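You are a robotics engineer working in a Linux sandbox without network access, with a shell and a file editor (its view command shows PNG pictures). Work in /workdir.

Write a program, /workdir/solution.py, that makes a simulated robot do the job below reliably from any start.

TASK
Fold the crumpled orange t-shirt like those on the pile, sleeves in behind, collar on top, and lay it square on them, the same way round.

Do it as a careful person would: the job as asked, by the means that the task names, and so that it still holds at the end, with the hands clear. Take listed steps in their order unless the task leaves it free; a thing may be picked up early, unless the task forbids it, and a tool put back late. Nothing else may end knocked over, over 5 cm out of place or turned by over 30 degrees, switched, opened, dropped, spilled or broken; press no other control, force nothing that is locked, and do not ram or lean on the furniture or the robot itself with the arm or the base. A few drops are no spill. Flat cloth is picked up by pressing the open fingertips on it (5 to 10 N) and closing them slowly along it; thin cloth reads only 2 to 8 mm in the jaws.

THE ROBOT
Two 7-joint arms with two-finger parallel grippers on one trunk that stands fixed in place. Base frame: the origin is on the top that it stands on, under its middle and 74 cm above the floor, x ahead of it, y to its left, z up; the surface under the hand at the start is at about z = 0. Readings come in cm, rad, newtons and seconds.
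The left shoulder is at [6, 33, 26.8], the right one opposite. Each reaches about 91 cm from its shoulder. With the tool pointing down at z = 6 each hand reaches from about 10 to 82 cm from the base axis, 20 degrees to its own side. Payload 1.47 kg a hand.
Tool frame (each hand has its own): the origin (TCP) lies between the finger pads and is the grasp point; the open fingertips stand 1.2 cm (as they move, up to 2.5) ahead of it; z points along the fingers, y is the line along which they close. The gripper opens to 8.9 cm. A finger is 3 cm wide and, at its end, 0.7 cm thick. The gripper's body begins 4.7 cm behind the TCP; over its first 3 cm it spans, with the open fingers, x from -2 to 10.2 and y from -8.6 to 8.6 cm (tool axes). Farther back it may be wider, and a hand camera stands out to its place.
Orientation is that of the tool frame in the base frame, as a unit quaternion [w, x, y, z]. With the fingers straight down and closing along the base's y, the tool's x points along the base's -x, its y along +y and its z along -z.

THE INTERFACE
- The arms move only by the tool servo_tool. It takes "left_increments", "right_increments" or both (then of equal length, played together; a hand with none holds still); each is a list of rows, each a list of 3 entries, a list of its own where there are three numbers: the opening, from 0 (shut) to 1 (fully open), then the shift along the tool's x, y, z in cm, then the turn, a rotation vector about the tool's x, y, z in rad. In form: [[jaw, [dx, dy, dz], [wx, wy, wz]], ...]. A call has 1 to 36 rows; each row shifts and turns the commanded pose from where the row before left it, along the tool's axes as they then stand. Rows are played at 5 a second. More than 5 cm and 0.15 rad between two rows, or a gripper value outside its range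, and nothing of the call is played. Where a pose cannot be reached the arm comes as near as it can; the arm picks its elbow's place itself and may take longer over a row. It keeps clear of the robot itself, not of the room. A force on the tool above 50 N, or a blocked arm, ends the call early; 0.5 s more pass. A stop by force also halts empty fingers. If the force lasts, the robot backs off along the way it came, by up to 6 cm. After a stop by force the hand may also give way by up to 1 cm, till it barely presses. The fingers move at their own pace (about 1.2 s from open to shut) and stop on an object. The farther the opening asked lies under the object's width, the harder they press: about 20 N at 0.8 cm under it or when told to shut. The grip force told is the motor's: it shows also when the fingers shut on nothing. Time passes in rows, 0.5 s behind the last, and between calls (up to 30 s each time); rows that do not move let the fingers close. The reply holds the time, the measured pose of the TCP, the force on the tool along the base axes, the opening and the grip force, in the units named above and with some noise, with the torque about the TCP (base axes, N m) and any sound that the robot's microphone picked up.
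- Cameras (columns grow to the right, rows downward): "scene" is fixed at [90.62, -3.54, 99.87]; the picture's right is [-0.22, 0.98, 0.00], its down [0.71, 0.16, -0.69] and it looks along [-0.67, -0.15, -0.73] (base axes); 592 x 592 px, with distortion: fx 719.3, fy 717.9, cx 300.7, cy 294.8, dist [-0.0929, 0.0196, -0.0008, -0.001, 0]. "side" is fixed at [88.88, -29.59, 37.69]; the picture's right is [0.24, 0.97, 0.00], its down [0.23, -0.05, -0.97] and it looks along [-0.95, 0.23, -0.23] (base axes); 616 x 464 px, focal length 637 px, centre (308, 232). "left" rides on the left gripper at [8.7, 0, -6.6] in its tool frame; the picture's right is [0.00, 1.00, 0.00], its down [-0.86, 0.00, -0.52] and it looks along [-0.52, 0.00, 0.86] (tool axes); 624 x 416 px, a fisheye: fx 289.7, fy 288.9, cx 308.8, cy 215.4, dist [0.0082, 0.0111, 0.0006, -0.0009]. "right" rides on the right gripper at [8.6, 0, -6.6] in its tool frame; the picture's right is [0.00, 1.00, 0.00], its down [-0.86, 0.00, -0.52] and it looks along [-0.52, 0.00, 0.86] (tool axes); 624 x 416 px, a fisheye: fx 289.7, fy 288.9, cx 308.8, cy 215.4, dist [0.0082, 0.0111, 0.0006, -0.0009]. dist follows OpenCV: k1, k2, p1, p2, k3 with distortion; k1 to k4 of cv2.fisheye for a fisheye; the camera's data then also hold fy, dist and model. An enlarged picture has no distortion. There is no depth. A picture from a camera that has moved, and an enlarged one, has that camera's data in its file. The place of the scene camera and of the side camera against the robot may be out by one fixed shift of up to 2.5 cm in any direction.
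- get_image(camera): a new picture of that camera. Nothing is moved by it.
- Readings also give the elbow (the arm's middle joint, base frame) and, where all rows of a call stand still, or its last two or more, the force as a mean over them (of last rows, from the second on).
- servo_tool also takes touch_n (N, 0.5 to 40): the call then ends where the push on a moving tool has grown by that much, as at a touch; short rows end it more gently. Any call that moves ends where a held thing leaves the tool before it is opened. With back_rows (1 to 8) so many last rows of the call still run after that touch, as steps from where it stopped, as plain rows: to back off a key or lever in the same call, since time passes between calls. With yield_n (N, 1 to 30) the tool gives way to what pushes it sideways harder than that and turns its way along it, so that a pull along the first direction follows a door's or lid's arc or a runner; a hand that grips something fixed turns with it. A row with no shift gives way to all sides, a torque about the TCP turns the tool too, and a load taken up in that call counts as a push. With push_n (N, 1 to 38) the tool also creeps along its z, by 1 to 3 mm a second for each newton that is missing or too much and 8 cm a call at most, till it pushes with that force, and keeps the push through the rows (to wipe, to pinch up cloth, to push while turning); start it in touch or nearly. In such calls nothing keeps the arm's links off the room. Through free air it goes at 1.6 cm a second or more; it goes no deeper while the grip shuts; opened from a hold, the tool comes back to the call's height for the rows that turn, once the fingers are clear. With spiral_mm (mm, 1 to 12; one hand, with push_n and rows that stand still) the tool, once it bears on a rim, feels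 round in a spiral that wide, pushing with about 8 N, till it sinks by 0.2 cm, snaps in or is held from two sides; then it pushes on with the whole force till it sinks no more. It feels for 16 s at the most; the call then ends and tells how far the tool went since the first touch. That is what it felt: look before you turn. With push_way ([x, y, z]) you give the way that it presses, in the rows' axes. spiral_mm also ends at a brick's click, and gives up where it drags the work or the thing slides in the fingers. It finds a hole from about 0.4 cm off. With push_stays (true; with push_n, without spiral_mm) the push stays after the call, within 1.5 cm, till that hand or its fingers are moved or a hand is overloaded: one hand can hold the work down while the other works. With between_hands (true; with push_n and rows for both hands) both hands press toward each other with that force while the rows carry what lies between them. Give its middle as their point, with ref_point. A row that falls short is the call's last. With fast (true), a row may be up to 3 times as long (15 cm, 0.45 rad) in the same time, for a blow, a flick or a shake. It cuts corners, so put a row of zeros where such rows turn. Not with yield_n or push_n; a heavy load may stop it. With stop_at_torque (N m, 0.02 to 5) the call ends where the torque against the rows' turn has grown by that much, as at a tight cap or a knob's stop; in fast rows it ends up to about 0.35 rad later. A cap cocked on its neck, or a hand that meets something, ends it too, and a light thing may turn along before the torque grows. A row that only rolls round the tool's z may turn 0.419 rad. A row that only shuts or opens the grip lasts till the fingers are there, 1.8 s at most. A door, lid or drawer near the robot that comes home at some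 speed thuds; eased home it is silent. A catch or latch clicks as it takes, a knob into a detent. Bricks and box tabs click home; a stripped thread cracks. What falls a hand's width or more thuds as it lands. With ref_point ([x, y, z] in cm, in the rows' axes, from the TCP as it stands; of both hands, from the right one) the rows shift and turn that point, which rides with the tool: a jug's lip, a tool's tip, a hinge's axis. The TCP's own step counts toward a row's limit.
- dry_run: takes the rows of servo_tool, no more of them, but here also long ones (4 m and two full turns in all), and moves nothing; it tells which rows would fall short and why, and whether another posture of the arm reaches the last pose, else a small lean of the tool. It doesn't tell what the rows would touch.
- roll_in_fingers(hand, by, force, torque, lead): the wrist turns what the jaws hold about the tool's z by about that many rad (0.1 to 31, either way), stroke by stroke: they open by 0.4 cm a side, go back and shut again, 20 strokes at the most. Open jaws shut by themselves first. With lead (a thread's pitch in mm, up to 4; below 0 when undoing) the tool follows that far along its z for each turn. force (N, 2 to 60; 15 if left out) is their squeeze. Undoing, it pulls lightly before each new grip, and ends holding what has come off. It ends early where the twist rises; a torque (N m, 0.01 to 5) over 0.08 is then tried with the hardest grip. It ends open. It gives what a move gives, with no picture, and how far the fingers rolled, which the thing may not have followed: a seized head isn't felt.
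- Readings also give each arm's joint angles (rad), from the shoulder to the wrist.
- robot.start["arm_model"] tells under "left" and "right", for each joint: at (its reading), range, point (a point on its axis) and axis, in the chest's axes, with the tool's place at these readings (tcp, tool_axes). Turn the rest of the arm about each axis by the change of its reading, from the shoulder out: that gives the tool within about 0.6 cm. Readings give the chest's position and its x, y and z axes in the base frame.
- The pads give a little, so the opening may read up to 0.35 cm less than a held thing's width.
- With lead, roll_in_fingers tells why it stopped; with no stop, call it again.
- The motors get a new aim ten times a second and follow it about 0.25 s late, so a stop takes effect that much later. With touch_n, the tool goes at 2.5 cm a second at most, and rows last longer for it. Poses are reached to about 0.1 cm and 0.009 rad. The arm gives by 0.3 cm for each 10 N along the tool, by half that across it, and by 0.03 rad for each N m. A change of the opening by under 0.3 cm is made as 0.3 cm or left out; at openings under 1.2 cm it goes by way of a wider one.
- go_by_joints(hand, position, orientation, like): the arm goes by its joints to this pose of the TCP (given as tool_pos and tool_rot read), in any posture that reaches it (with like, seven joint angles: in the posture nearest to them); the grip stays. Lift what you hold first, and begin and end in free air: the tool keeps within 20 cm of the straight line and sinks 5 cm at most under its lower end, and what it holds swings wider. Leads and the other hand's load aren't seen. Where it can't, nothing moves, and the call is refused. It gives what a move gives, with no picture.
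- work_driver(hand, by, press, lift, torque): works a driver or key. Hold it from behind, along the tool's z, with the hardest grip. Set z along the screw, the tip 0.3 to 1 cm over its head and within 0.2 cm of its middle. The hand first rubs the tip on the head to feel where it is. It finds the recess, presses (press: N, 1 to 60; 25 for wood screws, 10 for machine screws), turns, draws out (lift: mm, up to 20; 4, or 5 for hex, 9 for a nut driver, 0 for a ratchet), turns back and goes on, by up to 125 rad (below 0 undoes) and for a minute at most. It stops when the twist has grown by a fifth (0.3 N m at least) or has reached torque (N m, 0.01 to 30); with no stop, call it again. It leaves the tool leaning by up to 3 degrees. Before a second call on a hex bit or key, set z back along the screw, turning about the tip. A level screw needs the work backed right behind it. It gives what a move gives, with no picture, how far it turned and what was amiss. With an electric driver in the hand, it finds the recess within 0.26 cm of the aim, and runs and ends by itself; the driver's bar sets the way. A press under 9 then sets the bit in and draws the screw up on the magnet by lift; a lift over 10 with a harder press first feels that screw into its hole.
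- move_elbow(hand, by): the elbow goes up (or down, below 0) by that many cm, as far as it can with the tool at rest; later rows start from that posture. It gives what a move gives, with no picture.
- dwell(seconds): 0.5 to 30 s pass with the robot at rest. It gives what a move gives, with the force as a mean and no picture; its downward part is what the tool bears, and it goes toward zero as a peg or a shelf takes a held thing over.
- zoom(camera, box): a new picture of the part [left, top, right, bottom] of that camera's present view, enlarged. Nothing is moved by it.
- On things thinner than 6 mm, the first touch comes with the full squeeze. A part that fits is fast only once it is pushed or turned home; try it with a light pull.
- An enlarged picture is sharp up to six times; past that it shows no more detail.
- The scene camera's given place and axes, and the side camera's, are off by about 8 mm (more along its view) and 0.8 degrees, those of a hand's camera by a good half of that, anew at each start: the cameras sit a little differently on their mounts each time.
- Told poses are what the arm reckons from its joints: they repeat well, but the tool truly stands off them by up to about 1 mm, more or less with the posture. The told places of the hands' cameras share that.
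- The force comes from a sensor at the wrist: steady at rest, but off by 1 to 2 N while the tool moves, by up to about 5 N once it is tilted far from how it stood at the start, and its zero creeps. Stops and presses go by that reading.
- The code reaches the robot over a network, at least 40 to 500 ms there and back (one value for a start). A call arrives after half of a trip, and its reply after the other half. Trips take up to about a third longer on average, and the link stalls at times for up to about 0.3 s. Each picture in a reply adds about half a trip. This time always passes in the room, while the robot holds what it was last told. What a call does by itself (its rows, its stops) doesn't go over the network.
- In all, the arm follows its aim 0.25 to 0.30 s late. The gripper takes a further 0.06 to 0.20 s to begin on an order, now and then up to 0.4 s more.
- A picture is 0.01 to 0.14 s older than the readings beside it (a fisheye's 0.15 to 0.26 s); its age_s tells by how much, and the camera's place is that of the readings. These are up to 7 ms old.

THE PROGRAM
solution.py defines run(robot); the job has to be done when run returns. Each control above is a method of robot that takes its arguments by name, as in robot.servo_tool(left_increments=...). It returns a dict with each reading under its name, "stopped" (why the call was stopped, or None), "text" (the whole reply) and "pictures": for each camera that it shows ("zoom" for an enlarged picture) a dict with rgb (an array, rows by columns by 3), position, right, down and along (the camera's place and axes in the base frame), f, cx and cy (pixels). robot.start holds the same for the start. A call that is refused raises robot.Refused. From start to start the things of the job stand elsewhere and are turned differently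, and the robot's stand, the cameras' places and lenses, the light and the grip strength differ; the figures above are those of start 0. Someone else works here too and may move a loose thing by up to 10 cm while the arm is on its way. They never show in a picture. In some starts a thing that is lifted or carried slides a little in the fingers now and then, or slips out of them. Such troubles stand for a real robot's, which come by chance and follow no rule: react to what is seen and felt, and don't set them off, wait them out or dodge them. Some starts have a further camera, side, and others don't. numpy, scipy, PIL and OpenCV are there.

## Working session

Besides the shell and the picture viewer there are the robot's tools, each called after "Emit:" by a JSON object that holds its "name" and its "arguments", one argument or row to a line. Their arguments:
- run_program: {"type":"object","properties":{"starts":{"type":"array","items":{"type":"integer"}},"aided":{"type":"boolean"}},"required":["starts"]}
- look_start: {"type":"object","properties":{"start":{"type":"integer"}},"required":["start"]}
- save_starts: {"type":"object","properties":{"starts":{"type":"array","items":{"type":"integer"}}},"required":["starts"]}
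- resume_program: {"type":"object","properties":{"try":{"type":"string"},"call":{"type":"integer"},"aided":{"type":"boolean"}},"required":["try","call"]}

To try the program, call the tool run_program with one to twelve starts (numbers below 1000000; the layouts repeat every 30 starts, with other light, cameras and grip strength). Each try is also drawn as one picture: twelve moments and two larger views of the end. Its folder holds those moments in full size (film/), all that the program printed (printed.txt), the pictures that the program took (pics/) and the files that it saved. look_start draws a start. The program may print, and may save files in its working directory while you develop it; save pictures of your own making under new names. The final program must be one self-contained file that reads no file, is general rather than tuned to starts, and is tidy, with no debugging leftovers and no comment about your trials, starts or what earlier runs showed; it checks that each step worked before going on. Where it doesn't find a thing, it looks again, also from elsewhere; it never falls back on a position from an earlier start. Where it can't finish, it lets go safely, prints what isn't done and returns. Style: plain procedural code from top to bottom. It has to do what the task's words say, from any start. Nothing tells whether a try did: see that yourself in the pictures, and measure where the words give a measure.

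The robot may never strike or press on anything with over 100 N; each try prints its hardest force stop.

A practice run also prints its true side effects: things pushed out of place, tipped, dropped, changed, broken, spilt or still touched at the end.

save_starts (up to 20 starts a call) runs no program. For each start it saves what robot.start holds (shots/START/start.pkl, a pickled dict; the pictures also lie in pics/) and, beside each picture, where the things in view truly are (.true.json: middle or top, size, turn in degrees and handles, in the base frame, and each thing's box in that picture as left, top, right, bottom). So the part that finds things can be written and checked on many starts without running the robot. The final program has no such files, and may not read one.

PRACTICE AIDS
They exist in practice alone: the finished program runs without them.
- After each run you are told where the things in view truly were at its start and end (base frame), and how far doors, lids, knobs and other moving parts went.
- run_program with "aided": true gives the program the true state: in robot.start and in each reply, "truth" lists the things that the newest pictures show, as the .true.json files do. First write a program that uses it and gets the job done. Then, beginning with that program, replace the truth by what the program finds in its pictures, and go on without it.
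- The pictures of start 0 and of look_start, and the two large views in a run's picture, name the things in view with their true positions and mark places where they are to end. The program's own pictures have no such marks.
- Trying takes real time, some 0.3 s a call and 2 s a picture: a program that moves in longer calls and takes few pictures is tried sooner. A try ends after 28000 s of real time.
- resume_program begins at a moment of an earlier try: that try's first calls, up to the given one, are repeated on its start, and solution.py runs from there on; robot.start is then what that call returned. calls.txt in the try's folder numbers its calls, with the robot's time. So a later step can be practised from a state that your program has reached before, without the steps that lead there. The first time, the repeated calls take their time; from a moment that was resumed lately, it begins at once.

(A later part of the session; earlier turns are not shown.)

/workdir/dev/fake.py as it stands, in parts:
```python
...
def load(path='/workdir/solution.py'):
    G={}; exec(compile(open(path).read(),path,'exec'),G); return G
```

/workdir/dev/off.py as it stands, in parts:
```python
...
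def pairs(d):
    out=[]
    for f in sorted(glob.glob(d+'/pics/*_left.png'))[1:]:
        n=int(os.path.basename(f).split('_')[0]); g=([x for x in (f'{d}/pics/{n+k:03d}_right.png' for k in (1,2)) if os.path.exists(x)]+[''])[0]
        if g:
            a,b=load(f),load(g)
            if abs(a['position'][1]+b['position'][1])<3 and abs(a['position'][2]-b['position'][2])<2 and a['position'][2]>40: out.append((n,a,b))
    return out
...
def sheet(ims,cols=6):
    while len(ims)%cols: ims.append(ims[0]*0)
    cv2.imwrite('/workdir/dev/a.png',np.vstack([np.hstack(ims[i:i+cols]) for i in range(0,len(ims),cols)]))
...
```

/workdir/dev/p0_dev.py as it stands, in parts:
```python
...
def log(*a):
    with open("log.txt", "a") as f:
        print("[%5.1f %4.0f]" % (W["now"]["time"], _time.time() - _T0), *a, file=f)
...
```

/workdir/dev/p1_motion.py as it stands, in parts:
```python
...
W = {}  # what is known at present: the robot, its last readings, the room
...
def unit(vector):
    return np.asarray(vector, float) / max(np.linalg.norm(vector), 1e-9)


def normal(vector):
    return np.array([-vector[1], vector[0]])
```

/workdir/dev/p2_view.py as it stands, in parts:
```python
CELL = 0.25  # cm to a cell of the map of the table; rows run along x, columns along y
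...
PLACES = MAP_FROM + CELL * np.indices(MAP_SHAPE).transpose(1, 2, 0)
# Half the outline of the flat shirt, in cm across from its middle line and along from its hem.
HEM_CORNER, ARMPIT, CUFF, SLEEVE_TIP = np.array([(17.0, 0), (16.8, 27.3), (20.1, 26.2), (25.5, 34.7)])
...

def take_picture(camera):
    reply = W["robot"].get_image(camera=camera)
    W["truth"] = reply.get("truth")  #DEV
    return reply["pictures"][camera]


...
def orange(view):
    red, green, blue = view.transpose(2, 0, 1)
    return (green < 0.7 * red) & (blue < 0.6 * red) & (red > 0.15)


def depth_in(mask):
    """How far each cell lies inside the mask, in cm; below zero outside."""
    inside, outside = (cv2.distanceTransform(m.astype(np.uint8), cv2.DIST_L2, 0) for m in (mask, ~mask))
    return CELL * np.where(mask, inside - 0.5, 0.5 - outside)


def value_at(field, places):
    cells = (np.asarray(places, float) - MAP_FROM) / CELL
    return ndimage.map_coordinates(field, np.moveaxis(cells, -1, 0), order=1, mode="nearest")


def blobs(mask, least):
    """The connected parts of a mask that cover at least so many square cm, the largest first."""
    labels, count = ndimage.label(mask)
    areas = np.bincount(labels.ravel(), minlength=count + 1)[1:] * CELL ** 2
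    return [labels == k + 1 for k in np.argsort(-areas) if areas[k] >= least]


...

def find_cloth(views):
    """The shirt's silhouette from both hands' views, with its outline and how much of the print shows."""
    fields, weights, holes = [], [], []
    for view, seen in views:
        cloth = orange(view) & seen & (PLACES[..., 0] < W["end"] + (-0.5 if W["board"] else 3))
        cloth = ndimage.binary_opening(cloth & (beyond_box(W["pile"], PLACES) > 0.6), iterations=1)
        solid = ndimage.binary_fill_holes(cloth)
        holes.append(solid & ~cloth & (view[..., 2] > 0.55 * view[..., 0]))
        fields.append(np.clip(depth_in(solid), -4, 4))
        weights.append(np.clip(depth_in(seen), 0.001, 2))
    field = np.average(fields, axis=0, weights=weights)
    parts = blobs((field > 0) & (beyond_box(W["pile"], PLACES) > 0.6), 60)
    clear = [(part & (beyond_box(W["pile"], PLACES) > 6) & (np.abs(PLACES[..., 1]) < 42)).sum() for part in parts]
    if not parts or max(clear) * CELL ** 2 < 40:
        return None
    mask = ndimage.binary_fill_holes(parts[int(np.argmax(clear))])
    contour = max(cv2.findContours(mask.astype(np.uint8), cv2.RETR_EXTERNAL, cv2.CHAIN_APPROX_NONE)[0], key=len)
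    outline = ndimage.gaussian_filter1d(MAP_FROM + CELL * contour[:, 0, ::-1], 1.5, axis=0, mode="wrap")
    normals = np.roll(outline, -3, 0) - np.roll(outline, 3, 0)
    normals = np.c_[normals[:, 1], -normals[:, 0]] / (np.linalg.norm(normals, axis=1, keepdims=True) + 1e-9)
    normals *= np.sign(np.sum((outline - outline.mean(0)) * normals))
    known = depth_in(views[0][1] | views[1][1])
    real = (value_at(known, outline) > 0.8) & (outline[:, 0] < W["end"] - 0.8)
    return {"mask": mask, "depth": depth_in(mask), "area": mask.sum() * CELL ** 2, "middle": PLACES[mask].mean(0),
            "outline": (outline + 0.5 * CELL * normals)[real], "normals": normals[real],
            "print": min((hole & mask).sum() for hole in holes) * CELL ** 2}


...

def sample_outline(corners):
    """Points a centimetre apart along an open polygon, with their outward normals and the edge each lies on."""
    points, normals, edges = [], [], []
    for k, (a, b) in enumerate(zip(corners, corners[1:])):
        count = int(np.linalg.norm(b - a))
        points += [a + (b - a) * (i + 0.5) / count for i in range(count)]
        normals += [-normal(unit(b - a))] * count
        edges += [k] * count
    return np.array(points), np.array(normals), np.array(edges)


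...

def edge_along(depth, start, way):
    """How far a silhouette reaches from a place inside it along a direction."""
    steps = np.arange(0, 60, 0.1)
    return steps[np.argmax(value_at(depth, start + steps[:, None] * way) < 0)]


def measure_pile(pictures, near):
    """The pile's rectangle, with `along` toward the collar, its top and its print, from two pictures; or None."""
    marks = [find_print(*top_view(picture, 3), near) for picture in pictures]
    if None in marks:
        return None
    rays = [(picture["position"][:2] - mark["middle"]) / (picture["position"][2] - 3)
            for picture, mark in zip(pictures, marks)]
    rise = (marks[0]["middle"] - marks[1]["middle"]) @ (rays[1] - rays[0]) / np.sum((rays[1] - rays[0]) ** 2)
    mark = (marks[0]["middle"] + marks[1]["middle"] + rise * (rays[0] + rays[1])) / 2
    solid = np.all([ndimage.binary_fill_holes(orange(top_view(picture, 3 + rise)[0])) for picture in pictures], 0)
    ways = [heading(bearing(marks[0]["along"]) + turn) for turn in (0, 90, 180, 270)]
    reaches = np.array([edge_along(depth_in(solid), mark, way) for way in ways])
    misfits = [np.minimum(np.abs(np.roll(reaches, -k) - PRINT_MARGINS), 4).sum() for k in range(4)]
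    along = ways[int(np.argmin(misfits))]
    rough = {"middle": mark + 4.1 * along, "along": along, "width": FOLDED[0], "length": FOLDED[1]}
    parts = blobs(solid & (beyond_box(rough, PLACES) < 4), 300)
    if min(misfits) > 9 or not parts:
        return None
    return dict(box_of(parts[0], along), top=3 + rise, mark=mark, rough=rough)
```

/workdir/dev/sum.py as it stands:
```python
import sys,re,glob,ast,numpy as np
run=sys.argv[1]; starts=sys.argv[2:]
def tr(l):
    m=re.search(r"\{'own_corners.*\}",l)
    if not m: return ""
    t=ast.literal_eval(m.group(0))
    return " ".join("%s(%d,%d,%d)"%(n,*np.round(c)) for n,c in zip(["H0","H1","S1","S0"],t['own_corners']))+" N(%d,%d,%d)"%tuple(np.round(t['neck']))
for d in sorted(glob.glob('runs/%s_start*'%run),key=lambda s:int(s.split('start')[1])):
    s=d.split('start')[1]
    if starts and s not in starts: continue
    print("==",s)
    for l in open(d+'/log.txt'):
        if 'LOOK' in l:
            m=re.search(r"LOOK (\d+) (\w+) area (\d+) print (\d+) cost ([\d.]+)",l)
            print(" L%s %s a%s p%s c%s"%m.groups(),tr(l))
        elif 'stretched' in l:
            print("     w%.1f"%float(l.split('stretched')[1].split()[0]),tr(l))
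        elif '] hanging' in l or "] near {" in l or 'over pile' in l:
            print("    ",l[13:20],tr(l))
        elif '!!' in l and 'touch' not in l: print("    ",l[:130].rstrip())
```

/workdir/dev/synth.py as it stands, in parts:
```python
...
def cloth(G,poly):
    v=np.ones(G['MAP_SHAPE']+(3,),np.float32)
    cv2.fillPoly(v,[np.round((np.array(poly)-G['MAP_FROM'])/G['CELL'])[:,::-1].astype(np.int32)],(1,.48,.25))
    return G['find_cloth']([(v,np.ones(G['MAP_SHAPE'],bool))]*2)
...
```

View /workdir/dev/a.png

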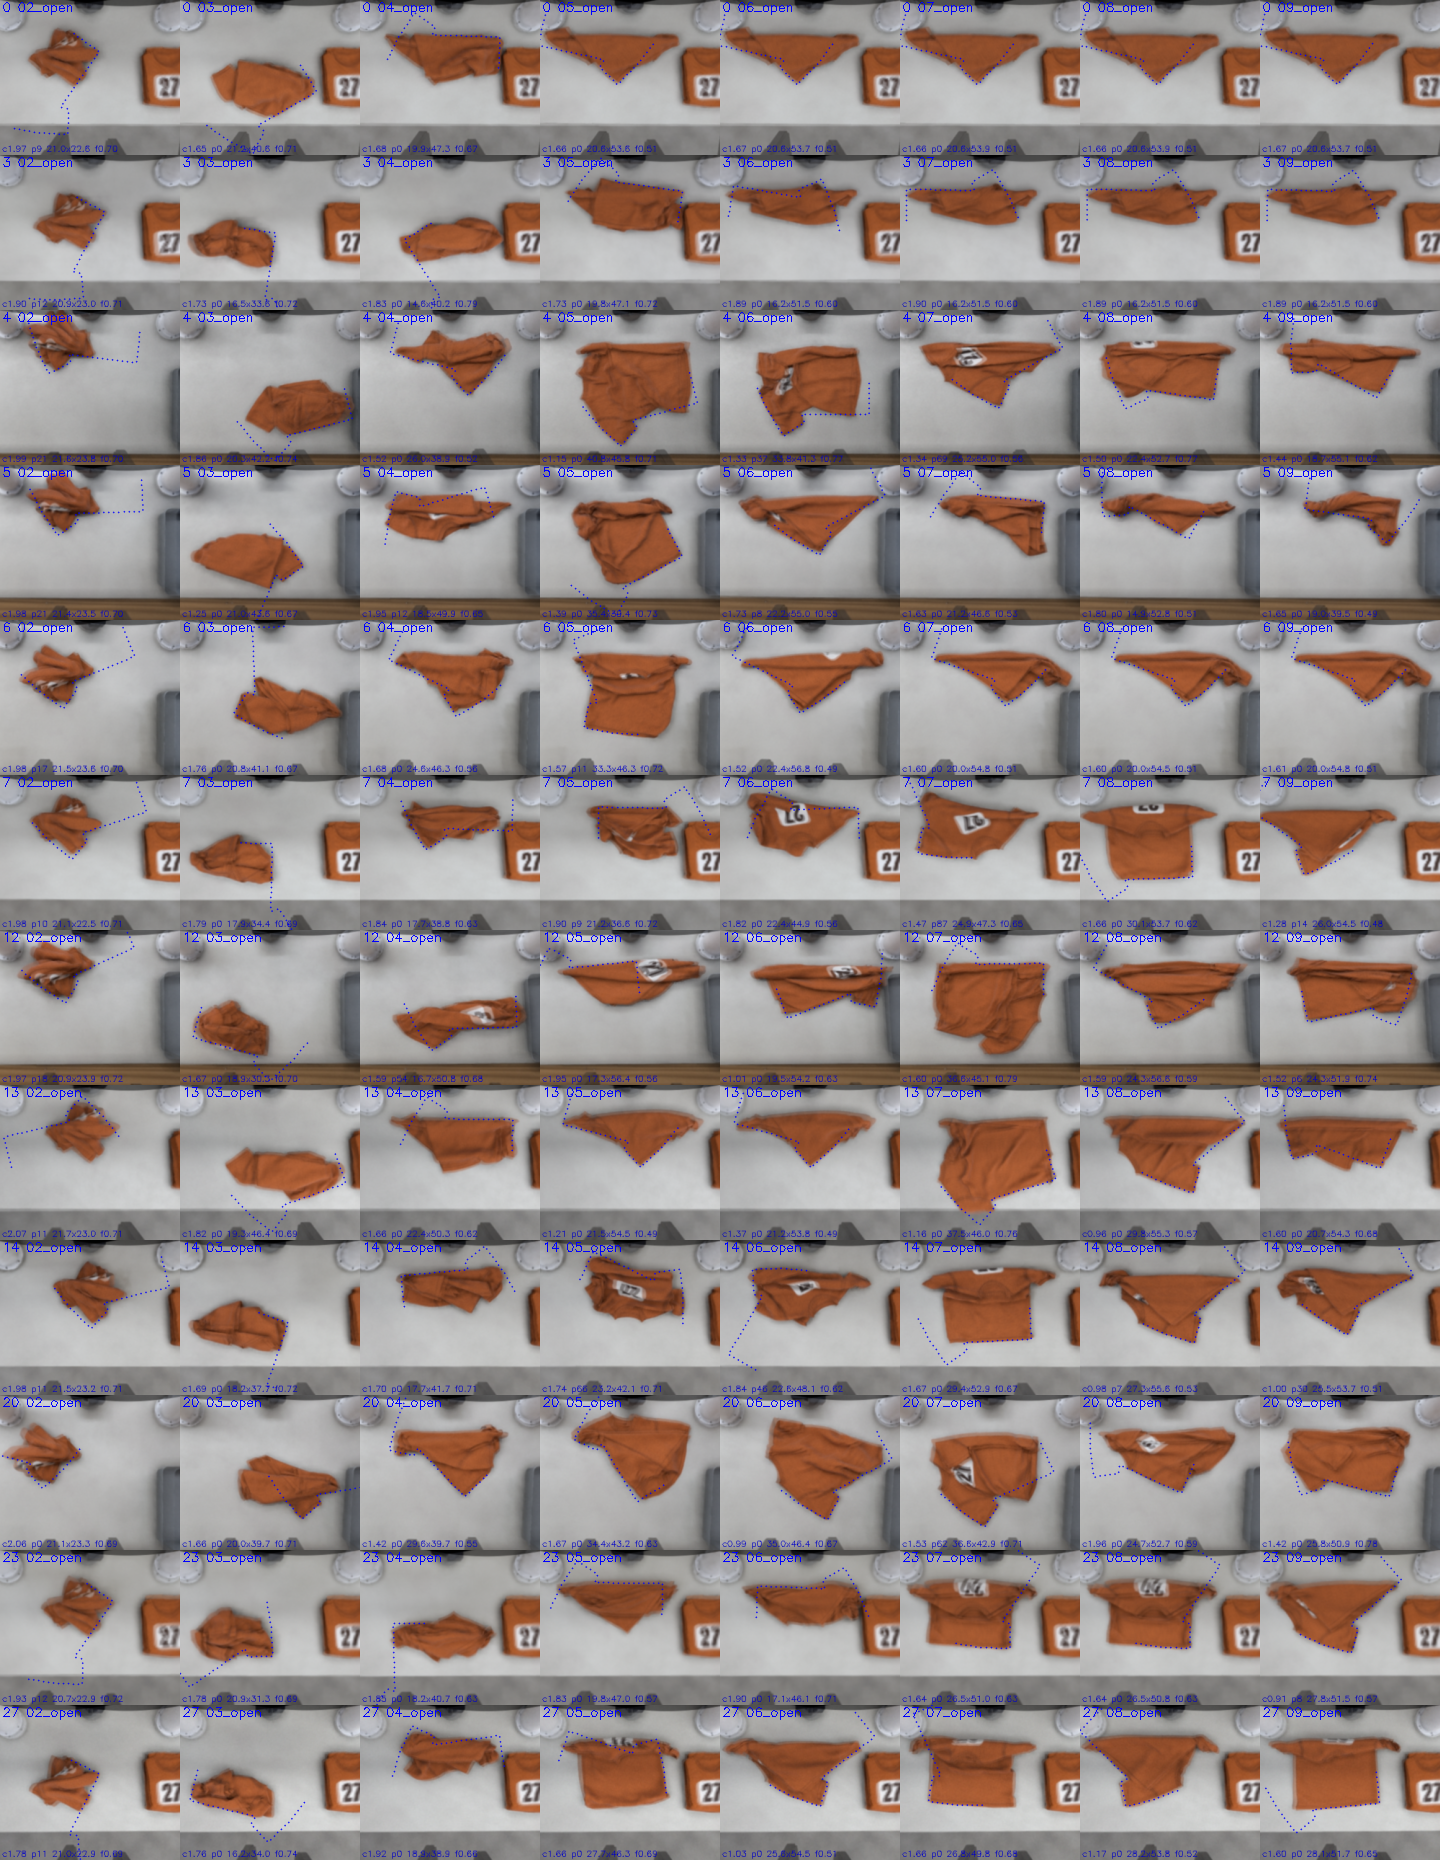

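```bash
cd /workdir; python3 dev/sum.py 007 | cut -c1-130 | head -150
```

```text
== 0
 L2 open a331 p9 c1.97 H0(28,-7,1) H1(25,-12,0) S1(22,-6,0) S0(23,-24,1) N(19,-13,0)
 L3 open a609 p0 c1.65 H0(43,-10,0) H1(38,9,0) S1(36,6,0) S0(32,-21,0) N(31,-3,0)
     [ 68.7 1038]     !! stopped in row 11 (left hand): the force on the tool changed by as much as was asked; the commanded pose 
     w40.7 H0(58,-3,29) H1(59,23,33) S1(59,20,36) S0(56,-22,46) N(56,0,31)
 L4 open a630 p0 c1.68 H0(33,-5,0) H1(28,19,0) S1(27,16,1) S0(16,-24,1) N(29,-4,0)
     [102.7 1605]     !! stopped in row 15 (left hand): the force on the tool changed by as much as was asked; the commanded pose 
     w51.0 H0(60,1,30) H1(56,24,47) S1(56,22,47) S0(56,-29,47) N(57,-6,38)
 L5 open a566 p0 c1.66 H0(33,-4,0) H1(18,19,0) S1(17,15,3) S0(15,-33,1) N(24,-11,0)
     [121.4 2054]     !! right hand out of reach, approached as far as the arm can: row 1 (row 1: the arm would meet the robot's b
 L6 open a566 p0 c1.67 H0(33,-4,0) H1(18,19,0) S1(17,15,3) S0(15,-33,1) N(24,-11,0)
     [135.7 2357]     !! right hand out of reach, approached as far as the arm can: row 1 (row 1: the arm would meet the robot's b
 L7 open a566 p0 c1.66 H0(33,-4,0) H1(18,19,0) S1(17,15,3) S0(15,-33,1) N(24,-11,0)
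     [154.3 2696]     !! right hand out of reach, approached as far as the arm can: row 1 (row 1: the arm would meet the robot's b
     [157.6 2763]     !! stopped in row 7 (right hand): the arm was blocked (upper arm on something outside); the commanded pose i
 L8 open a566 p0 c1.66 H0(33,-4,0) H1(18,19,0) S1(17,15,3) S0(15,-33,1) N(24,-11,0)
     [169.2 2971]     !! right hand out of reach, approached as far as the arm can: row 1 (row 1: the arm would meet the robot's b
 L9 open a566 p0 c1.67 H0(33,-4,0) H1(18,19,0) S1(17,15,3) S0(15,-33,1) N(24,-11,0)
     [187.2 3251]     !! right hand out of reach, approached as far as the arm can: row 1 (row 1: the arm would meet the robot's b
== 3
 L2 open a341 p12 c1.90 H0(31,-4,1) H1(29,-9,0) S1(25,-4,0) S0(28,-21,1) N(23,-11,0)
 L3 open a401 p0 c1.73 H0(43,0,3) H1(38,-15,6) S1(31,-13,6) S0(35,-1,0) N(31,-2,2)
 L4 open a462 p0 c1.83 H0(42,-13,0) H1(39,7,0) S1(33,12,0) S0(34,-20,0) N(34,2,0)
     [ 83.7 1463]     !! stopped in row 12 (left hand): the force on the tool changed by as much as was asked; the commanded pose 
     w40.8 H0(59,-12,37) H1(57,15,39) S1(59,23,30) S0(57,-22,47) N(58,-2,31)
 L5 open a669 p0 c1.73 H0(27,-15,0) H1(25,10,1) S1(28,20,0) S0(15,-24,1) N(30,-4,0)
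     [110.4 2041]     !! stopped in row 11 (left hand): the force on the tool changed by as much as was asked; the commanded pose 
     w47.9 H0(61,-14,43) H1(54,9,43) S1(57,24,46) S0(57,-29,46) N(60,-4,41)
 L6 open a504 p0 c1.89 H0(23,-18,2) H1(16,2,1) S1(17,18,1) S0(16,-32,1) N(24,-7,1)
     [125.8 2257]     !! right hand out of reach, approached as far as the arm can: row 1 (row 1: the arm would meet the robot's b
 L7 open a503 p0 c1.90 H0(23,-18,2) H1(16,2,1) S1(17,18,1) S0(16,-32,1) N(24,-7,1)
     [137.4 2282]     !! right hand out of reach, approached as far as the arm can: row 1 (row 1: the arm would meet the robot's b
 L8 open a503 p0 c1.89 H0(23,-18,2) H1(16,2,1) S1(17,18,1) S0(16,-32,1) N(24,-7,1)
     [147.5 2310]     !! right hand out of reach, approached as far as the arm can: row 1 (row 1: the arm would meet the robot's b
 L9 open a503 p0 c1.89 H0(23,-18,2) H1(16,2,1) S1(17,18,1) S0(16,-32,1) N(24,-7,1)
     [159.6 2337]     !! right hand out of reach, approached as far as the arm can: row 1 (row 1: the arm would meet the robot's b
== 4
 L2 open a356 p21 c1.99 H0(7,-12,1) H1(12,-9,0) S1(13,-16,0) S0(19,1,1) N(18,-10,0)
 L3 open a634 p0 c1.86 H0(31,6,0) H1(33,19,2) S1(33,12,2) S0(44,-9,0) N(40,4,1)
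     [ 70.8  982]     !! stopped in row 11 (right hand): the force on the tool changed by as much as was asked; the commanded pose
     w41.7 H0(55,7,22) H1(50,14,40) S1(49,6,39) S0(53,-24,47) N(50,-6,44)
 L4 open a531 p0 c1.52 H0(34,9,0) H1(12,15,0) S1(17,8,0) S0(16,-21,1) N(12,-5,2)
     [102.1 1585]     !! stopped in row 14 (right hand): the force on the tool changed by as much as was asked; the commanded pose
     w39.1 H0(54,21,46) H1(58,24,18) S1(52,-4,4) S0(53,-22,46) N(55,-19,26)
 L5 open a1321 p0 c1.15 H0(18,20,1) H1(39,23,0) S1(53,-4,0) S0(18,-20,3) N(31,-19,0)
     [130.0 2017]     !! stopped in row 6 (left hand): the force on the tool changed by as much as was asked; the commanded pose n
     w35.6 H0(57,17,16) H1(54,20,42) S1(55,-18,50) S0(54,-10,2) N(53,-22,26)
     hanging H0(57,17,16) H1(54,20,42) S1(55,-18,50) S0(54,-9,2) N(53,-22,26)
     near {' H0(40,18,0) H1(16,18,3) S1(10,-16,7) S0(50,-11,0) N(27,-19,0)
 L6 open a1069 p37 c1.33 H0(40,19,0) H1(18,18,1) S1(26,-16,1) S0(50,-11,0) N(30,-19,0)
     [165.9 2722]     !! stopped in row 18 (right hand): the force on the tool changed by as much as was asked; the commanded pose
     w51.6 H0(54,28,47) H1(51,8,27) S1(56,-21,42) S0(56,3,20) N(54,-21,35)
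 L7 open a777 p69 c1.34 H0(16,26,0) H1(27,8,0) S1(23,-20,1) S0(39,3,0) N(24,-20,0)
     [197.3 3186]     !! stopped in row 10 (right hand): the force on the tool changed by as much as was asked; the commanded pose
     w46.1 H0(53,25,47) H1(54,18,26) S1(51,-18,18) S0(56,-8,32) N(53,-26,46)
 L8 open a911 p0 c1.50 H0(17,25,1) H1(33,17,1) S1(35,-18,0) S0(31,-8,1) N(16,-26,0)
     [235.2 3560]     !! stopped in row 10 (right hand): the force on the tool changed by as much as was asked; the commanded pose
     w50.6 H0(53,28,47) H1(54,13,29) S1(55,-23,35) S0(56,-8,40) N(52,-22,40)
 L9 open a636 p0 c1.44 H0(18,27,1) H1(30,13,0) S1(24,-23,1) S0(26,-9,1) N(18,-22,0)
     [269.1 3970]     !! stopped in row 8 (left hand): the force on the tool changed by as much as was asked; the commanded pose n
     w40.8 H0(54,24,47) H1(54,12,29) S1(52,-20,25) S0(57,-13,37) N(54,-25,40)
== 5
 L2 open a351 p21 c1.98 H0(9,-12,1) H1(13,-8,0) S1(15,-15,0) S0(19,3,1) N(20,-8,0)
 L3 open a613 p0 c1.25 H0(30,5,0) H1(33,-19,0) S1(38,-20,0) S0(40,13,0) N(40,-7,0)
     [ 65.1  930]     !! stopped in row 12 (left hand): the force on the tool changed by as much as was asked; the commanded pose 
     w45.1 H0(47,7,31) H1(49,-15,36) S1(49,-25,33) S0(50,25,47) N(49,2,31)
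 L4 open a599 p12 c1.95 H0(24,7,0) H1(20,-16,1) S1(24,-25,0) S0(16,24,1) N(27,2,0)
     [ 95.6 1346]     !! stopped in row 9 (right hand): the force on the tool changed by as much as was asked; the commanded pose 
     w31.3 H0(50,18,15) H1(44,-8,4) S1(44,-19,29) S0(49,18,46) N(50,-10,45)
 L5 open a1020 p0 c1.39 H0(36,20,0) H1(44,-8,0) S1(24,-19,0) S0(19,16,0) N(19,-11,2)
     [131.2 1970]     !! stopped in row 16 (left hand): the force on the tool changed by as much as was asked; the commanded pose 
     w51.3 H0(49,28,47) H1(51,4,26) S1(50,-23,44) S0(47,4,18) N(46,-19,34)
 L6 open a675 p8 c1.73 H0(13,27,0) H1(32,4,1) S1(18,-22,1) S0(33,4,0) N(19,-19,0)
     [159.3 2628]     !! stopped in row 10 (left hand): the force on the tool changed by as much as was asked; the commanded pose 
     w37.3 H0(49,21,17) H1(49,19,48) S1(49,-14,48) S0(50,20,46) N(50,-7,41)
 L7 open a526 p0 c1.63 H0(34,22,0) H1(17,18,3) S1(17,-13,2) S0(17,20,2) N(21,-7,0)
     [189.1 3263]     !! stopped in row 14 (left hand): the force on the tool changed by as much as was asked; the commanded pose 
     w49.2 H0(49,28,47) H1(48,5,28) S1(49,-21,49) S0(45,1,26) N(47,-16,48)
 L8 open a402 p0 c1.80 H0(16,25,2) H1(26,3,0) S1(18,-21,3) S0(24,1,0) N(16,-17,4)
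     [217.2 3714]     !! stopped in row 10 (left hand): the force on the tool changed by as much as was asked; the commanded pose 
     w33.6 H0(47,16,19) H1(50,17,47) S1(48,-14,50) S0(50,14,47) N(46,-10,50)
 L9 open a371 p0 c1.65 H0(32,16,1) H1(20,16,1) S1(19,-13,3) S0(18,13,2) N(16,-10,3)
     [247.9 4116]     !! stopped in row 17 (left hand): the force on the tool changed by as much as was asked; the commanded pose 
     w44.8 H0(50,25,43) H1(51,10,40) S1(50,-20,51) S0(48,-5,22) N(46,-16,48)
== 6
 L2 open a355 p17 c1.98 H0(18,-16,1) H1(20,-11,0) S1(24,-16,0) S0(22,2,1) N(27,-9,0)
     [ 45.8  548]     !! stopped in row 32 (right hand): the force on the tool passed its limit at 50 N (the readings are from aft
 L3 open a570 p0 c1.76 H0(24,-6,0) H1(29,12,1) S1(38,7,3) S0(38,-12,0) N(46,-1,1)
     [ 79.3 1045]     !! stopped in row 13 (left hand): the force on the tool changed by as much as was asked; the commanded pose 
     w44.2 H0(57,1,21) H1(58,16,36) S1(58,3,48) S0(58,-23,48) N(59,-3,39)
 L4 open a635 p0 c1.68 H0(36,4,0) H1(22,15,0) S1(32,13,2) S0(18,-20,2) N(28,-4,1)
     [117.6 1886]     !! stopped in row 10 (left hand): the force on the tool changed by as much as was asked; the commanded pose 
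     w41.6 H0(60,-17,15) H1(57,13,13) S1(58,20,48) S0(58,-21,47) N(62,1,49)
 L5 open a1109 p11 c1.57 H0(44,-16,0) H1(43,11,1) S1(19,18,3) S0(17,-20,2) N(22,1,2)
     [149.5 2605]     !! stopped in row 14 (left hand): the force on the tool changed by as much as was asked; the commanded pose 
     w52.6 H0(58,-29,47) H1(60,-3,27) S1(57,25,51) S0(56,-6,20) N(52,16,33)
 L6 open a626 p0 c1.52 H0(18,-27,0) H1(35,-2,1) S1(14,28,1) S0(35,-3,0) N(19,18,0)
     [181.1 3239]     !! stopped in row 8 (right hand): the force on the tool changed by as much as was asked; the commanded pose 
     w40.9 H0(59,-23,45) H1(62,6,34) S1(57,27,32) S0(60,8,30) N(60,22,42)
 L7 open a559 p0 c1.60 H0(17,-22,1) H1(31,6,1) S1(26,32,0) S0(31,8,0) N(22,22,2)
     [203.7 3420]     !! stopped in row 3 (left hand): the force on the tool passed its limit at 50 N (the readings are from after
 L8 open a559 p0 c1.60 H0(17,-22,1) H1(31,6,1) S1(26,32,0) S0(31,8,0) N(22,22,2)
     [219.0 3449]     !! stopped in row 3 (left hand): the force on the tool passed its limit at 50 N (the readings are from after
 L9 open a558 p0 c1.61 H0(17,-22,1) H1(31,6,1) S1(26,32,0) S0(31,8,0) N(22,22,2)
     [236.0 3478]     !! stopped in row 3 (left hand): the force on the tool passed its limit at 50 N (the readings are from after
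== 7
 L2 open a337 p10 c1.98 H0(25,-7,1) H1(22,-12,0) S1(19,-5,0) S0(18,-23,1) N(15,-12,0)
 L3 open a422 p0 c1.79 H0(42,1,4) H1(39,-16,4) S1(33,-13,5) S0(33,-1,0) N(30,-3,2)
     [ 57.7 1020]     !! stopped in row 9 (left hand): the force on the tool changed by as much as was asked; the commanded pose n
     w32.2 H0(56,20,49) H1(58,-1,48) S1(51,-15,34) S0(57,20,40) N(55,11,40)
 L4 open a433 p0 c1.84 H0(18,19,4) H1(30,-8,1) S1(21,-16,0) S0(19,20,0) N(17,11,0)
     [ 83.8 1532]     !! stopped in row 7 (left hand): the force on the tool changed by as much as was asked; the commanded pose n
     w26.1 H0(52,19,36) H1(61,0,46) S1(58,-12,44) S0(59,17,26) N(52,-5,25)
 L5 open a559 p9 c1.90 H0(19,21,0) H1(27,-2,4) S1(22,-12,2) S0(32,18,1) N(27,-7,0)
     [111.4 2373]     !! stopped in row 13 (right hand): the force on the tool changed by as much as was asked; the commanded pose
     w40.9 H0(54,-1,22) H1(59,-5,46) S1(58,-19,45) S0(56,23,47) N(57,1,33)
 L6 open a566 p0 c1.82 H0(30,-5,0) H1(15,-7,3) S1(21,-22,0) S0(16,19,1) N(29,-3,2)
     [140.9 3008]     !! stopped in row 10 (right hand): the force on the tool changed by as much as was asked; the commanded pose
     w42.8 H0(53,-3,23) H1(52,-15,42) S1(57,-24,28) S0(56,23,48) N(56,3,32)
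 L7 open a763 p87 c1.47 H0(30,-7,0) H1(15,-19,0) S1(30,-28,0) S0(16,18,2) N(31,-1,0)
     [172.7 3470]     !! stopped in row 11 (left hand): the force on the tool changed by as much as was asked; the commanded pose 
     w49.7 H0(55,13,15) H1(56,-19,14) S1(56,-31,47) S0(56,24,48) N(60,-3,41)
 L8 open a1001 p0 c1.66 H0(39,9,0) H1(39,-23,1) S1(17,-34,0) S0(16,18,2) N(24,-7,1)
     [206.7 3910]     !! stopped in row 15 (left hand): the force on the tool changed by as much as was asked; the commanded pose 
     w50.3 H0(60,-7,28) H1(58,-30,47) S1(55,-14,16) S0(56,26,47) N(50,5,34)
 L9 open a679 p14 c1.28 H0(35,-12,1) H1(19,-35,0) S1(40,-18,0) S0(18,18,1) N(24,-3,1)
     [236.5 4221]     !! stopped in row 14 (right hand): the force on the tool changed by as much as was asked; the commanded pose
     w46.6 H0(56,15,15) H1(57,-17,14) S1(56,-26,46) S0(58,24,46) N(56,1,39)
== 12
 L2 open a360 p18 c1.97 H0(11,-16,1) H1(13,-11,0) S1(18,-16,0) S0(14,1,1) N(20,-9,0)
 L3 open a402 p0 c1.67 H0(35,-10,1) H1(39,-4,2) S1(40,-3,0) S0(35,-26,4) N(44,-5,4)
 L4 open a575 p54 c1.59 H0(35,-22,0) H1(37,-3,0) S1(31,25,0) S0(32,2,0) N(34,26,3)
     [ 93.1 1294]     !! stopped in row 12 (left hand): the force on the tool changed by as much as was asked; the commanded pose 
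     w51.7 H0(50,-27,46) H1(50,-6,26) S1(51,27,43) S0(49,4,27) N(49,24,48)
 L5 open a550 p0 c1.95 H0(17,-26,0) H1(28,-7,0) S1(18,28,1) S0(27,5,0) N(14,23,3)
     [127.2 1801]     !! stopped in row 8 (right hand): the force on the tool changed by as much as was asked; the commanded pose 
     w42.9 H0(50,-22,46) H1(50,-10,24) S1(54,24,27) S0(50,8,30) N(48,28,47)
 L6 open a668 p0 c1.01 H0(18,-22,0) H1(32,-10,0) S1(30,25,2) S0(27,8,0) N(16,28,3)
     [158.1 2317]     !! stopped in row 11 (left hand): the force on the tool changed by as much as was asked; the commanded pose 
     w39.4 H0(51,-18,13) H1(50,-21,41) S1(50,20,49) S0(48,6,3) N(49,22,25)
 L7 open a1300 p0 c1.60 H0(36,-21,0) H1(16,-18,0) S1(18,21,2) S0(46,2,0) N(31,20,0)
     [191.7 2831]     !! stopped in row 13 (left hand): the force on the tool changed by as much as was asked; the commanded pose 
     w52.2 H0(50,-27,46) H1(47,-7,31) S1(50,27,48) S0(51,-6,19) N(52,18,33)
 L8 open a810 p0 c1.59 H0(16,-25,0) H1(24,-7,0) S1(17,27,2) S0(36,-6,0) N(26,19,0)
     [225.9 3269]     !! stopped in row 12 (right hand): the force on the tool changed by as much as was asked; the commanded pose
     w46.6 H0(50,-24,46) H1(49,-17,25) S1(46,18,19) S0(52,8,32) N(49,26,45)
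 L9 open a937 p6 c1.52 H0(16,-23,0) H1(31,-17,1) S1(31,18,0) S0(28,8,1) N(15,25,0)
     [261.1 3678]     !! stopped in row 11 (left hand): the force on the tool changed by as much as was asked; the commanded pose 
     w50.5 H0(49,-27,46) H1(52,-12,27) S1(50,24,37) S0(52,9,44) N(48,21,40)
== 13
```

```bash
cd /workdir; cp dev/p2_view.py dev/p2_old.py; cp dev/p3_hands.py dev/p3_old.py; cp dev/p4_steps.py dev/p4_old.py
cat > /tmp/c.py <<'E'
import sys,glob,numpy as np,cv2
sys.path.insert(0,'/workdir/dev'); import off
from scipy import ndimage
G=off.lib(); W=G['W']; PL=G['PLACES']; ims=[]
for d in sorted(glob.glob('/workdir/runs/007*')+glob.glob('/workdir/runs/006*'),key=lambda d:int(d.split('start')[-1])):
    n,a,b=off.pairs(d)[1]; views=[G['top_view'](p,0.5) for p in (a,b)]
    end,board=G['find_table_end'](views)
    dark=np.all([(v.max(2)<0.62)&~ndimage.binary_fill_holes(G['orange'](v))&s for v,s in views],0)
    dark&=(PL[...,0]>12)&(PL[...,0]<min(end-2,50))&(np.abs(PL[...,1])<44)
    dark=ndimage.binary_opening(dark,iterations=3)
    parts=G['blobs'](dark,30)
    im=np.ascontiguousarray((np.clip((views[0][0]+views[1][0])/2,0,1.3)*190).astype(np.uint8)[:,:,::-1])
    for p in parts: im[p&~ndimage.binary_erosion(p,iterations=2)]=(0,255,0)
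    print(d[-11:],end,board,[(PL[p].min(0).tolist(),PL[p].max(0).tolist()) for p in parts])
    ims.append(cv2.resize(im[60:380,90:550],None,fx=.6,fy=.6,interpolation=cv2.INTER_AREA))
off.sheet(ims,6)
E
python3 /tmp/c.py; grep -n "dry_run" dev/*.py | head; python3 - <<'E'
import json
for s in (0,4,5,6,13,19):
    for t in json.load(open(f'/workdir/shots/{s}/pics/000_scene.true.json'))['things']:
        print(s,{k:v for k,v in t.items() if k in('name','centre','size','top_z','turn_deg','middle')})
E
```

```text
/007_start0 50.25 False []
/006_start0 50.5 False []
/006_start2 50.75 False []
/007_start3 50.75 False []
/006_start3 50.75 False []
/007_start4 57.75 True [([22.75, 30.5], [49.75, 43.75])]
/007_start5 53.5 True [([17.5, 26.75], [49.75, 43.75])]
/007_start6 63.0 True [([29.0, 25.75], [49.75, 43.75])]
/006_start6 63.0 True [([28.5, 25.5], [49.75, 43.75])]
/007_start7 50.25 False []
/006_start7 50.25 False []
/006_start8 50.25 False []
006_start10 50.5 False []
007_start12 53.75 True [([18.5, 27.25], [49.75, 43.75]), ([16.75, 36.0], [37.0, 43.75])]
007_start13 50.5 False []
007_start14 51.0 False []
006_start19 63.5 True [([28.75, 31.75], [49.75, 43.75])]
007_start20 63.25 True [([29.0, 26.25], [49.75, 43.75])]
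006_start20 63.25 True [([29.5, 26.25], [49.75, 43.75])]
006_start21 51.0 False []
007_start23 50.5 False []
006_start23 50.75 False []
007_start27 51.0 False []
006_start27 51.0 False []
0 {'name': 'orange t-shirt', 'centre': [22.5, -9.4, 2.6], 'top_z': 8.0}
0 {'name': 'folded orange t-shirt', 'centre': [30.7, 32.1, 3.1], 'size': [21.5, 24.4, 2.1]}
0 {'name': 'folded orange t-shirt', 'centre': [31.0, 31.7, 1.0], 'size': [21.5, 24.4, 2.1]}
4 {'name': 'orange t-shirt', 'centre': [13.3, -12.3, 2.6], 'top_z': 8.0}
4 {'name': 'folded orange t-shirt', 'centre': [9.3, -52.1, 3.1], 'size': [21.5, 24.4, 2.1]}
5 {'name': 'orange t-shirt', 'centre': [15.2, -11.1, 2.6], 'top_z': 8.0}
6 {'name': 'orange t-shirt', 'centre': [23.0, -13.0, 2.6], 'top_z': 8.0}
6 {'name': 'folded orange t-shirt', 'centre': [14.3, -57.1, 3.1], 'size': [21.5, 24.4, 2.1]}
6 {'name': 'folded orange t-shirt', 'centre': [14.0, -56.7, 1.0], 'size': [21.5, 24.4, 2.1]}
13 {'name': 'orange t-shirt', 'centre': [19.2, -3.0, 2.6], 'top_z': 8.0}
13 {'name': 'folded orange t-shirt', 'centre': [30.7, 42.1, 3.1], 'size': [21.5, 24.4, 2.1]}
13 {'name': 'folded orange t-shirt', 'centre': [31.0, 41.7, 1.0], 'size': [21.5, 24.4, 2.1]}
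19 {'name': 'orange t-shirt', 'centre': [14.7, -5.6, 2.6], 'top_z': 8.0}
19 {'name': 'folded orange t-shirt', 'centre': [14.3, -52.1, 3.1], 'size': [21.5, 24.4, 2.1]}
19 {'name': 'folded orange t-shirt', 'centre': [14.0, -51.7, 1.0], 'size': [21.5, 24.4, 2.1]}
```

View /workdir/dev/a.png

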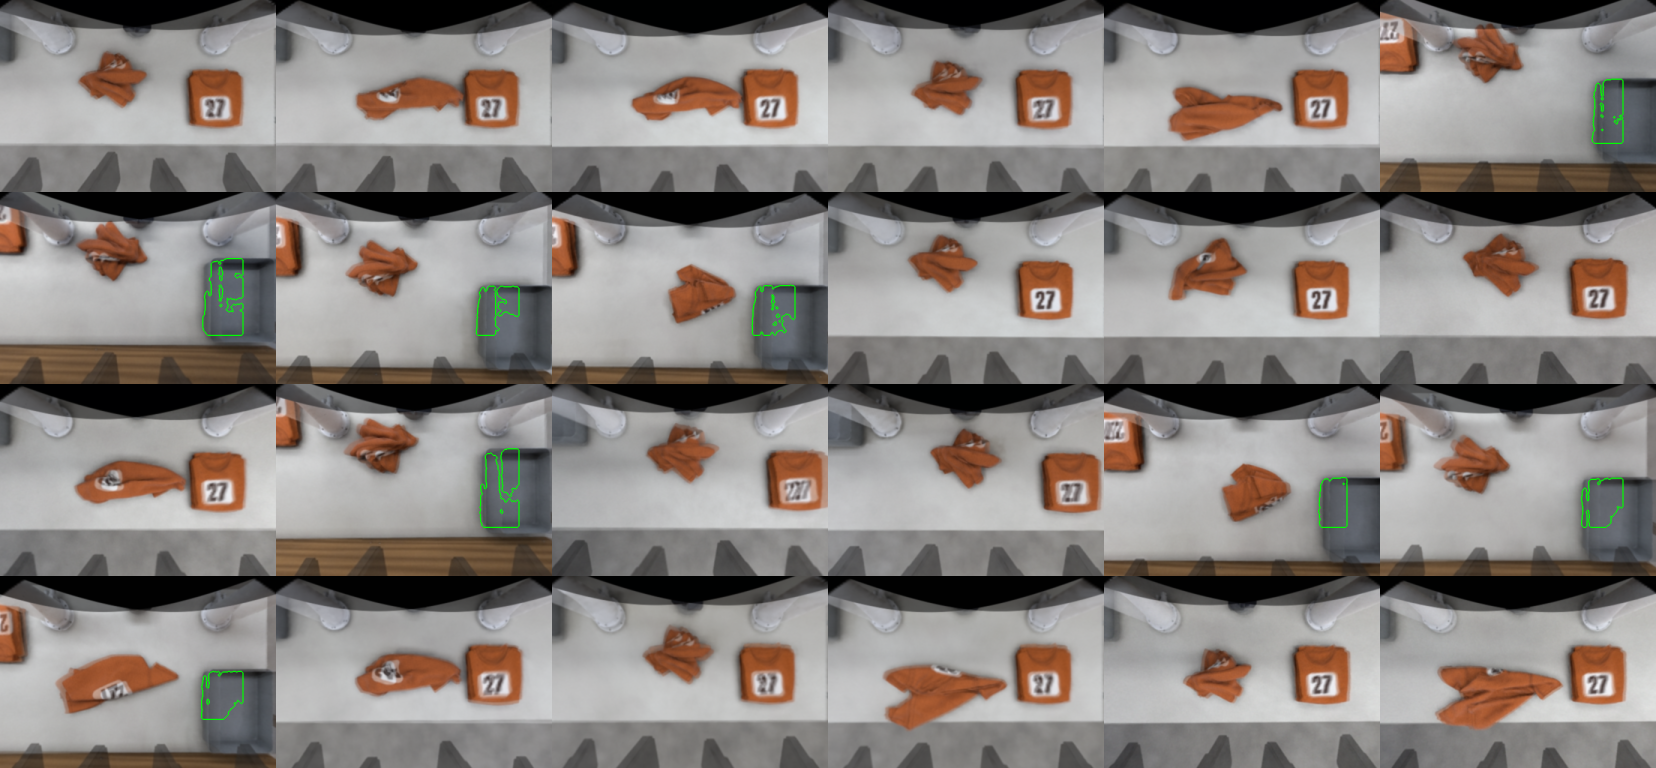

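```bash
cd /workdir; python3 - <<'E'
s=open('dev/p2_view.py').read()
a=s.index('# Half the outline of the flat shirt'); b=s.index('def take_picture')
s=s[:a]+'''HEM_WIDTH, SLEEVE_SPAN, SHIRT_LENGTH = 33.0, 51.0, 45.2  # of the shirt as it lies flat
FOLDED = (21.3, 23.6)  # about the width and length of a folded shirt
PRINT_MARGINS = (14.5, 10.6, 7.4, 10.6)  # from the middle of its print to the collar, a side, the fold and a side
BODY_ROWS = np.arange(3.0, 20.0, 2)  # distances from the hem at which the body's sides are clear of the sleeves


'''+s[b:]
a=s.index('def find_cloth')
s=s[:a]+'''def find_clutter(views):
    """Places round the rims of dark things, such as a basket, that stand on the table near the work."""
    dark = np.all([(view.max(2) < 0.62) & ~ndimage.binary_fill_holes(orange(view)) & seen for view, seen in views], 0)
    dark &= (PLACES[..., 0] > 12) & (PLACES[..., 0] < min(W["end"] - 2, 50)) & (np.abs(PLACES[..., 1]) < 44)
    places = [np.zeros((0, 2))]
    for part in blobs(ndimage.binary_opening(dark, iterations=3), 60):
        low, high = PLACES[part].min(0) + 3, PLACES[part].max(0) - 3
        grid = np.mgrid[low[0]:high[0]:6j, low[1]:high[1]:3j]
        places.append(grid.reshape(2, -1).T)
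    return np.vstack(places)


def white_holes(view, cloth):
    """The cells of white that orange cloth surrounds."""
    return ndimage.binary_fill_holes(cloth) & ~cloth & (view[..., 2] > 0.55 * view[..., 0])


'''+s[a:]
s=s.replace('''        solid = ndimage.binary_fill_holes(cloth)
        holes.append(solid & ~cloth & (view[..., 2] > 0.55 * view[..., 0]))
        fields.append(np.clip(depth_in(solid), -4, 4))''','''        holes.append(white_holes(view, cloth))
        fields.append(np.clip(depth_in(ndimage.binary_fill_holes(cloth)), -4, 4))''')
s=s.replace('''"outline": (outline + 0.5 * CELL * normals)[real], "normals": normals[real],
            "print"''','''"outline": (outline + 0.5 * CELL * normals)[real],
            "print"''')
a=s.index('def sample_outline'); b=s.index('def edge_along')
s=s[:a]+s[b:]
a=s.index('def measure_pile')
s=s[:a]+'''def way_into(cloth, a, b):
    """The direction square to the line from a to b in which most of the cloth lies."""
    way = normal(unit(a - b))
    return way if (cloth["middle"] - a) @ way > 0 else -way


def find_hems(cloth, corners):
    """Pairs of square corners with a straight edge between them, as (misfit, a, b); the likeliest hem comes first."""
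    hems = []
    for k, (a, _, a_share) in enumerate(corners):
        for b, _, b_share in corners[:k]:
            width, along = np.linalg.norm(a - b), way_into(cloth, a, b)
            if cloth["area"] < 780 or not 22 < width < 38 or max(a_share, b_share) > 0.39:
                continue
            edge = np.abs(value_at(cloth["depth"], np.linspace(a, b, 20))).mean()
            sides = sum(abs(value_at(cloth["depth"], tip + np.arange(2, 11)[:, None] * along).mean()) for tip in (a, b))
            hems.append((edge + 0.4 * sides + abs(width - HEM_WIDTH) / (12 if cloth["area"] > 1050 else 6), a, b))
    return sorted(hems, key=lambda hem: hem[0])


def side_edges(cloth, shirt, sign, rows):
    """How far the cloth reaches to one side of the shirt's middle line, at some distances from its hem."""
    across = sign * normal(shirt["along"])
    return np.array([edge_along(cloth["depth"], shirt["hem"] + row * shirt["along"], across) for row in rows])


def extent(cloth, origin, way):
    return ((PLACES[cloth["mask"]] - origin) @ way).max()


def measure_flat(cloth, a, b):
    """The middle line of a shirt that lies flat with its hem from a to b and both sleeves out; None if it doesn't."""
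    shirt = {"hem": (a + b) / 2, "along": way_into(cloth, a, b)}
    for _ in range(3):
        length = extent(cloth, shirt["hem"], shirt["along"])
        rows = np.r_[BODY_ROWS, length - 6, length - 5]
        left, right = (side_edges(cloth, shirt, sign, rows) for sign in (1, -1))
        slope, offset = np.polyfit(rows, (left - right) / 2, 1)
        across = normal(shirt["along"])
        shirt = {"hem": shirt["hem"] + offset * across, "along": unit(shirt["along"] + slope * across)}
    sleeves = [extent(cloth, shirt["hem"], sign * across) for sign in (1, -1)]
    body = np.r_[left[:-2], right[:-2]]
    log("  flat? area %d length %.1f sleeves %s left %s right %s" % (cloth["area"], length, np.round(sleeves, 1), left.round(1), right.round(1)))  #DEV
    if (cloth["area"] < 1340 or not 39 < length < 48 or min(sleeves) < 20.5 or min(left[-2], right[-2]) < 13
            or np.abs(body - HEM_WIDTH / 2).max() > 3):
        return None
    return dict(shirt, length=length, half=np.median(body))


'''+s[a:]
open('dev/p2_view.py','w').write(s)
E
cat > /tmp/h.py <<'E'
import sys,pickle,numpy as np
sys.path.insert(0,'/workdir/dev'); import off
G=off.lib(); W=G['W']; G['log']=lambda *a:None
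rows=[]
for o in pickle.load(open('/workdir/dev/data.pkl','rb')):
    c=o['cloth']; c['depth']=c['depth'].astype(np.float32); W['end']=o['end']; ks=G['find_corners'](c)
    lab=lambda p:'+'.join(n for n,t in zip(['H0','H1','S1','S0'],o['true']) if np.linalg.norm(t[:2]-p)<4.5) or '-'
    for m,a,b in G['find_hems'](c,ks)[:2]: rows.append((m,o['name'],lab(a),lab(b),np.linalg.norm(a-b),G['extent'](c,a,G['way_into'](c,a,b)),c['area']))
for r in sorted(rows)[:int(sys.argv[1])]: print('%.2f %-9s %-6s %-6s L%.1f deep %.0f a%d'%r)
E
python3 /tmp/h.py 34
```

```text
0.90 007/27/9  H0     H1     L33.1 deep 27 a944
0.98 007/27/7  H1     H0     L33.4 deep 26 a909
1.09 007/14/7  H1     H0     L32.6 deep 29 a1040
1.09 007/23/7  H1     H0     L32.5 deep 25 a855
1.97 007/4/5   H1     H0     L27.1 deep 43 a1321
2.00 007/13/7  H1     H0     L24.9 deep 45 a1314
2.02 007/4/6   H1     H0     L26.5 deep 39 a1069
2.15 007/20/7  -      -      L24.8 deep 40 a1117
2.24 007/27/5  H1     H0     L33.2 deep 26 a884
2.31 007/12/7  H0     H1     L25.3 deep 43 a1300
2.62 007/4/6   -      S0     L33.6 deep 38 a1069
2.66 007/20/9  H0     -      L24.3 deep 45 a1019
2.75 007/20/5  -      S1     L31.3 deep 32 a938
2.77 007/20/6  -      S1     L36.1 deep 40 a1082
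3.10 007/4/8   S1     H1     L34.8 deep 22 a911
3.17 007/12/7  -      S1     L22.5 deep 43 a1300
3.19 007/5/5   -      S0     L37.0 deep 31 a1020
3.26 007/12/9  S1     -      L37.3 deep 24 a937
3.38 007/20/5  -      S0     L37.6 deep 34 a938
3.42 007/20/7  -      S0     L23.0 deep 40 a1117
3.48 007/7/8   H1     H0     L27.6 deep 29 a1001
3.60 007/4/5   -      S1     L24.4 deep 46 a1321
3.62 007/20/6  -      S1     L31.3 deep 42 a1082
3.64 007/12/9  -      -      L24.4 deep 46 a937
3.69 007/13/8  -      S1     L24.2 deep 33 a946
3.85 007/27/8  -      S1     L23.7 deep 30 a793
3.88 007/14/8  -      S0     L33.9 deep 31 a805
3.97 007/6/5   H0     S0     L27.4 deep 45 a1109
4.05 007/27/5  -      H0     L26.4 deep 30 a884
4.11 007/23/9  S0     H0     L32.1 deep 41 a807
4.12 007/27/9  S0     H0     L25.4 deep 47 a944
4.13 007/13/8  -      S1     L34.3 deep 34 a946
4.21 007/7/8   H1     S1     L28.9 deep 46 a1001
4.26 007/14/7  H1     S1     L25.8 deep 49 a1040
```

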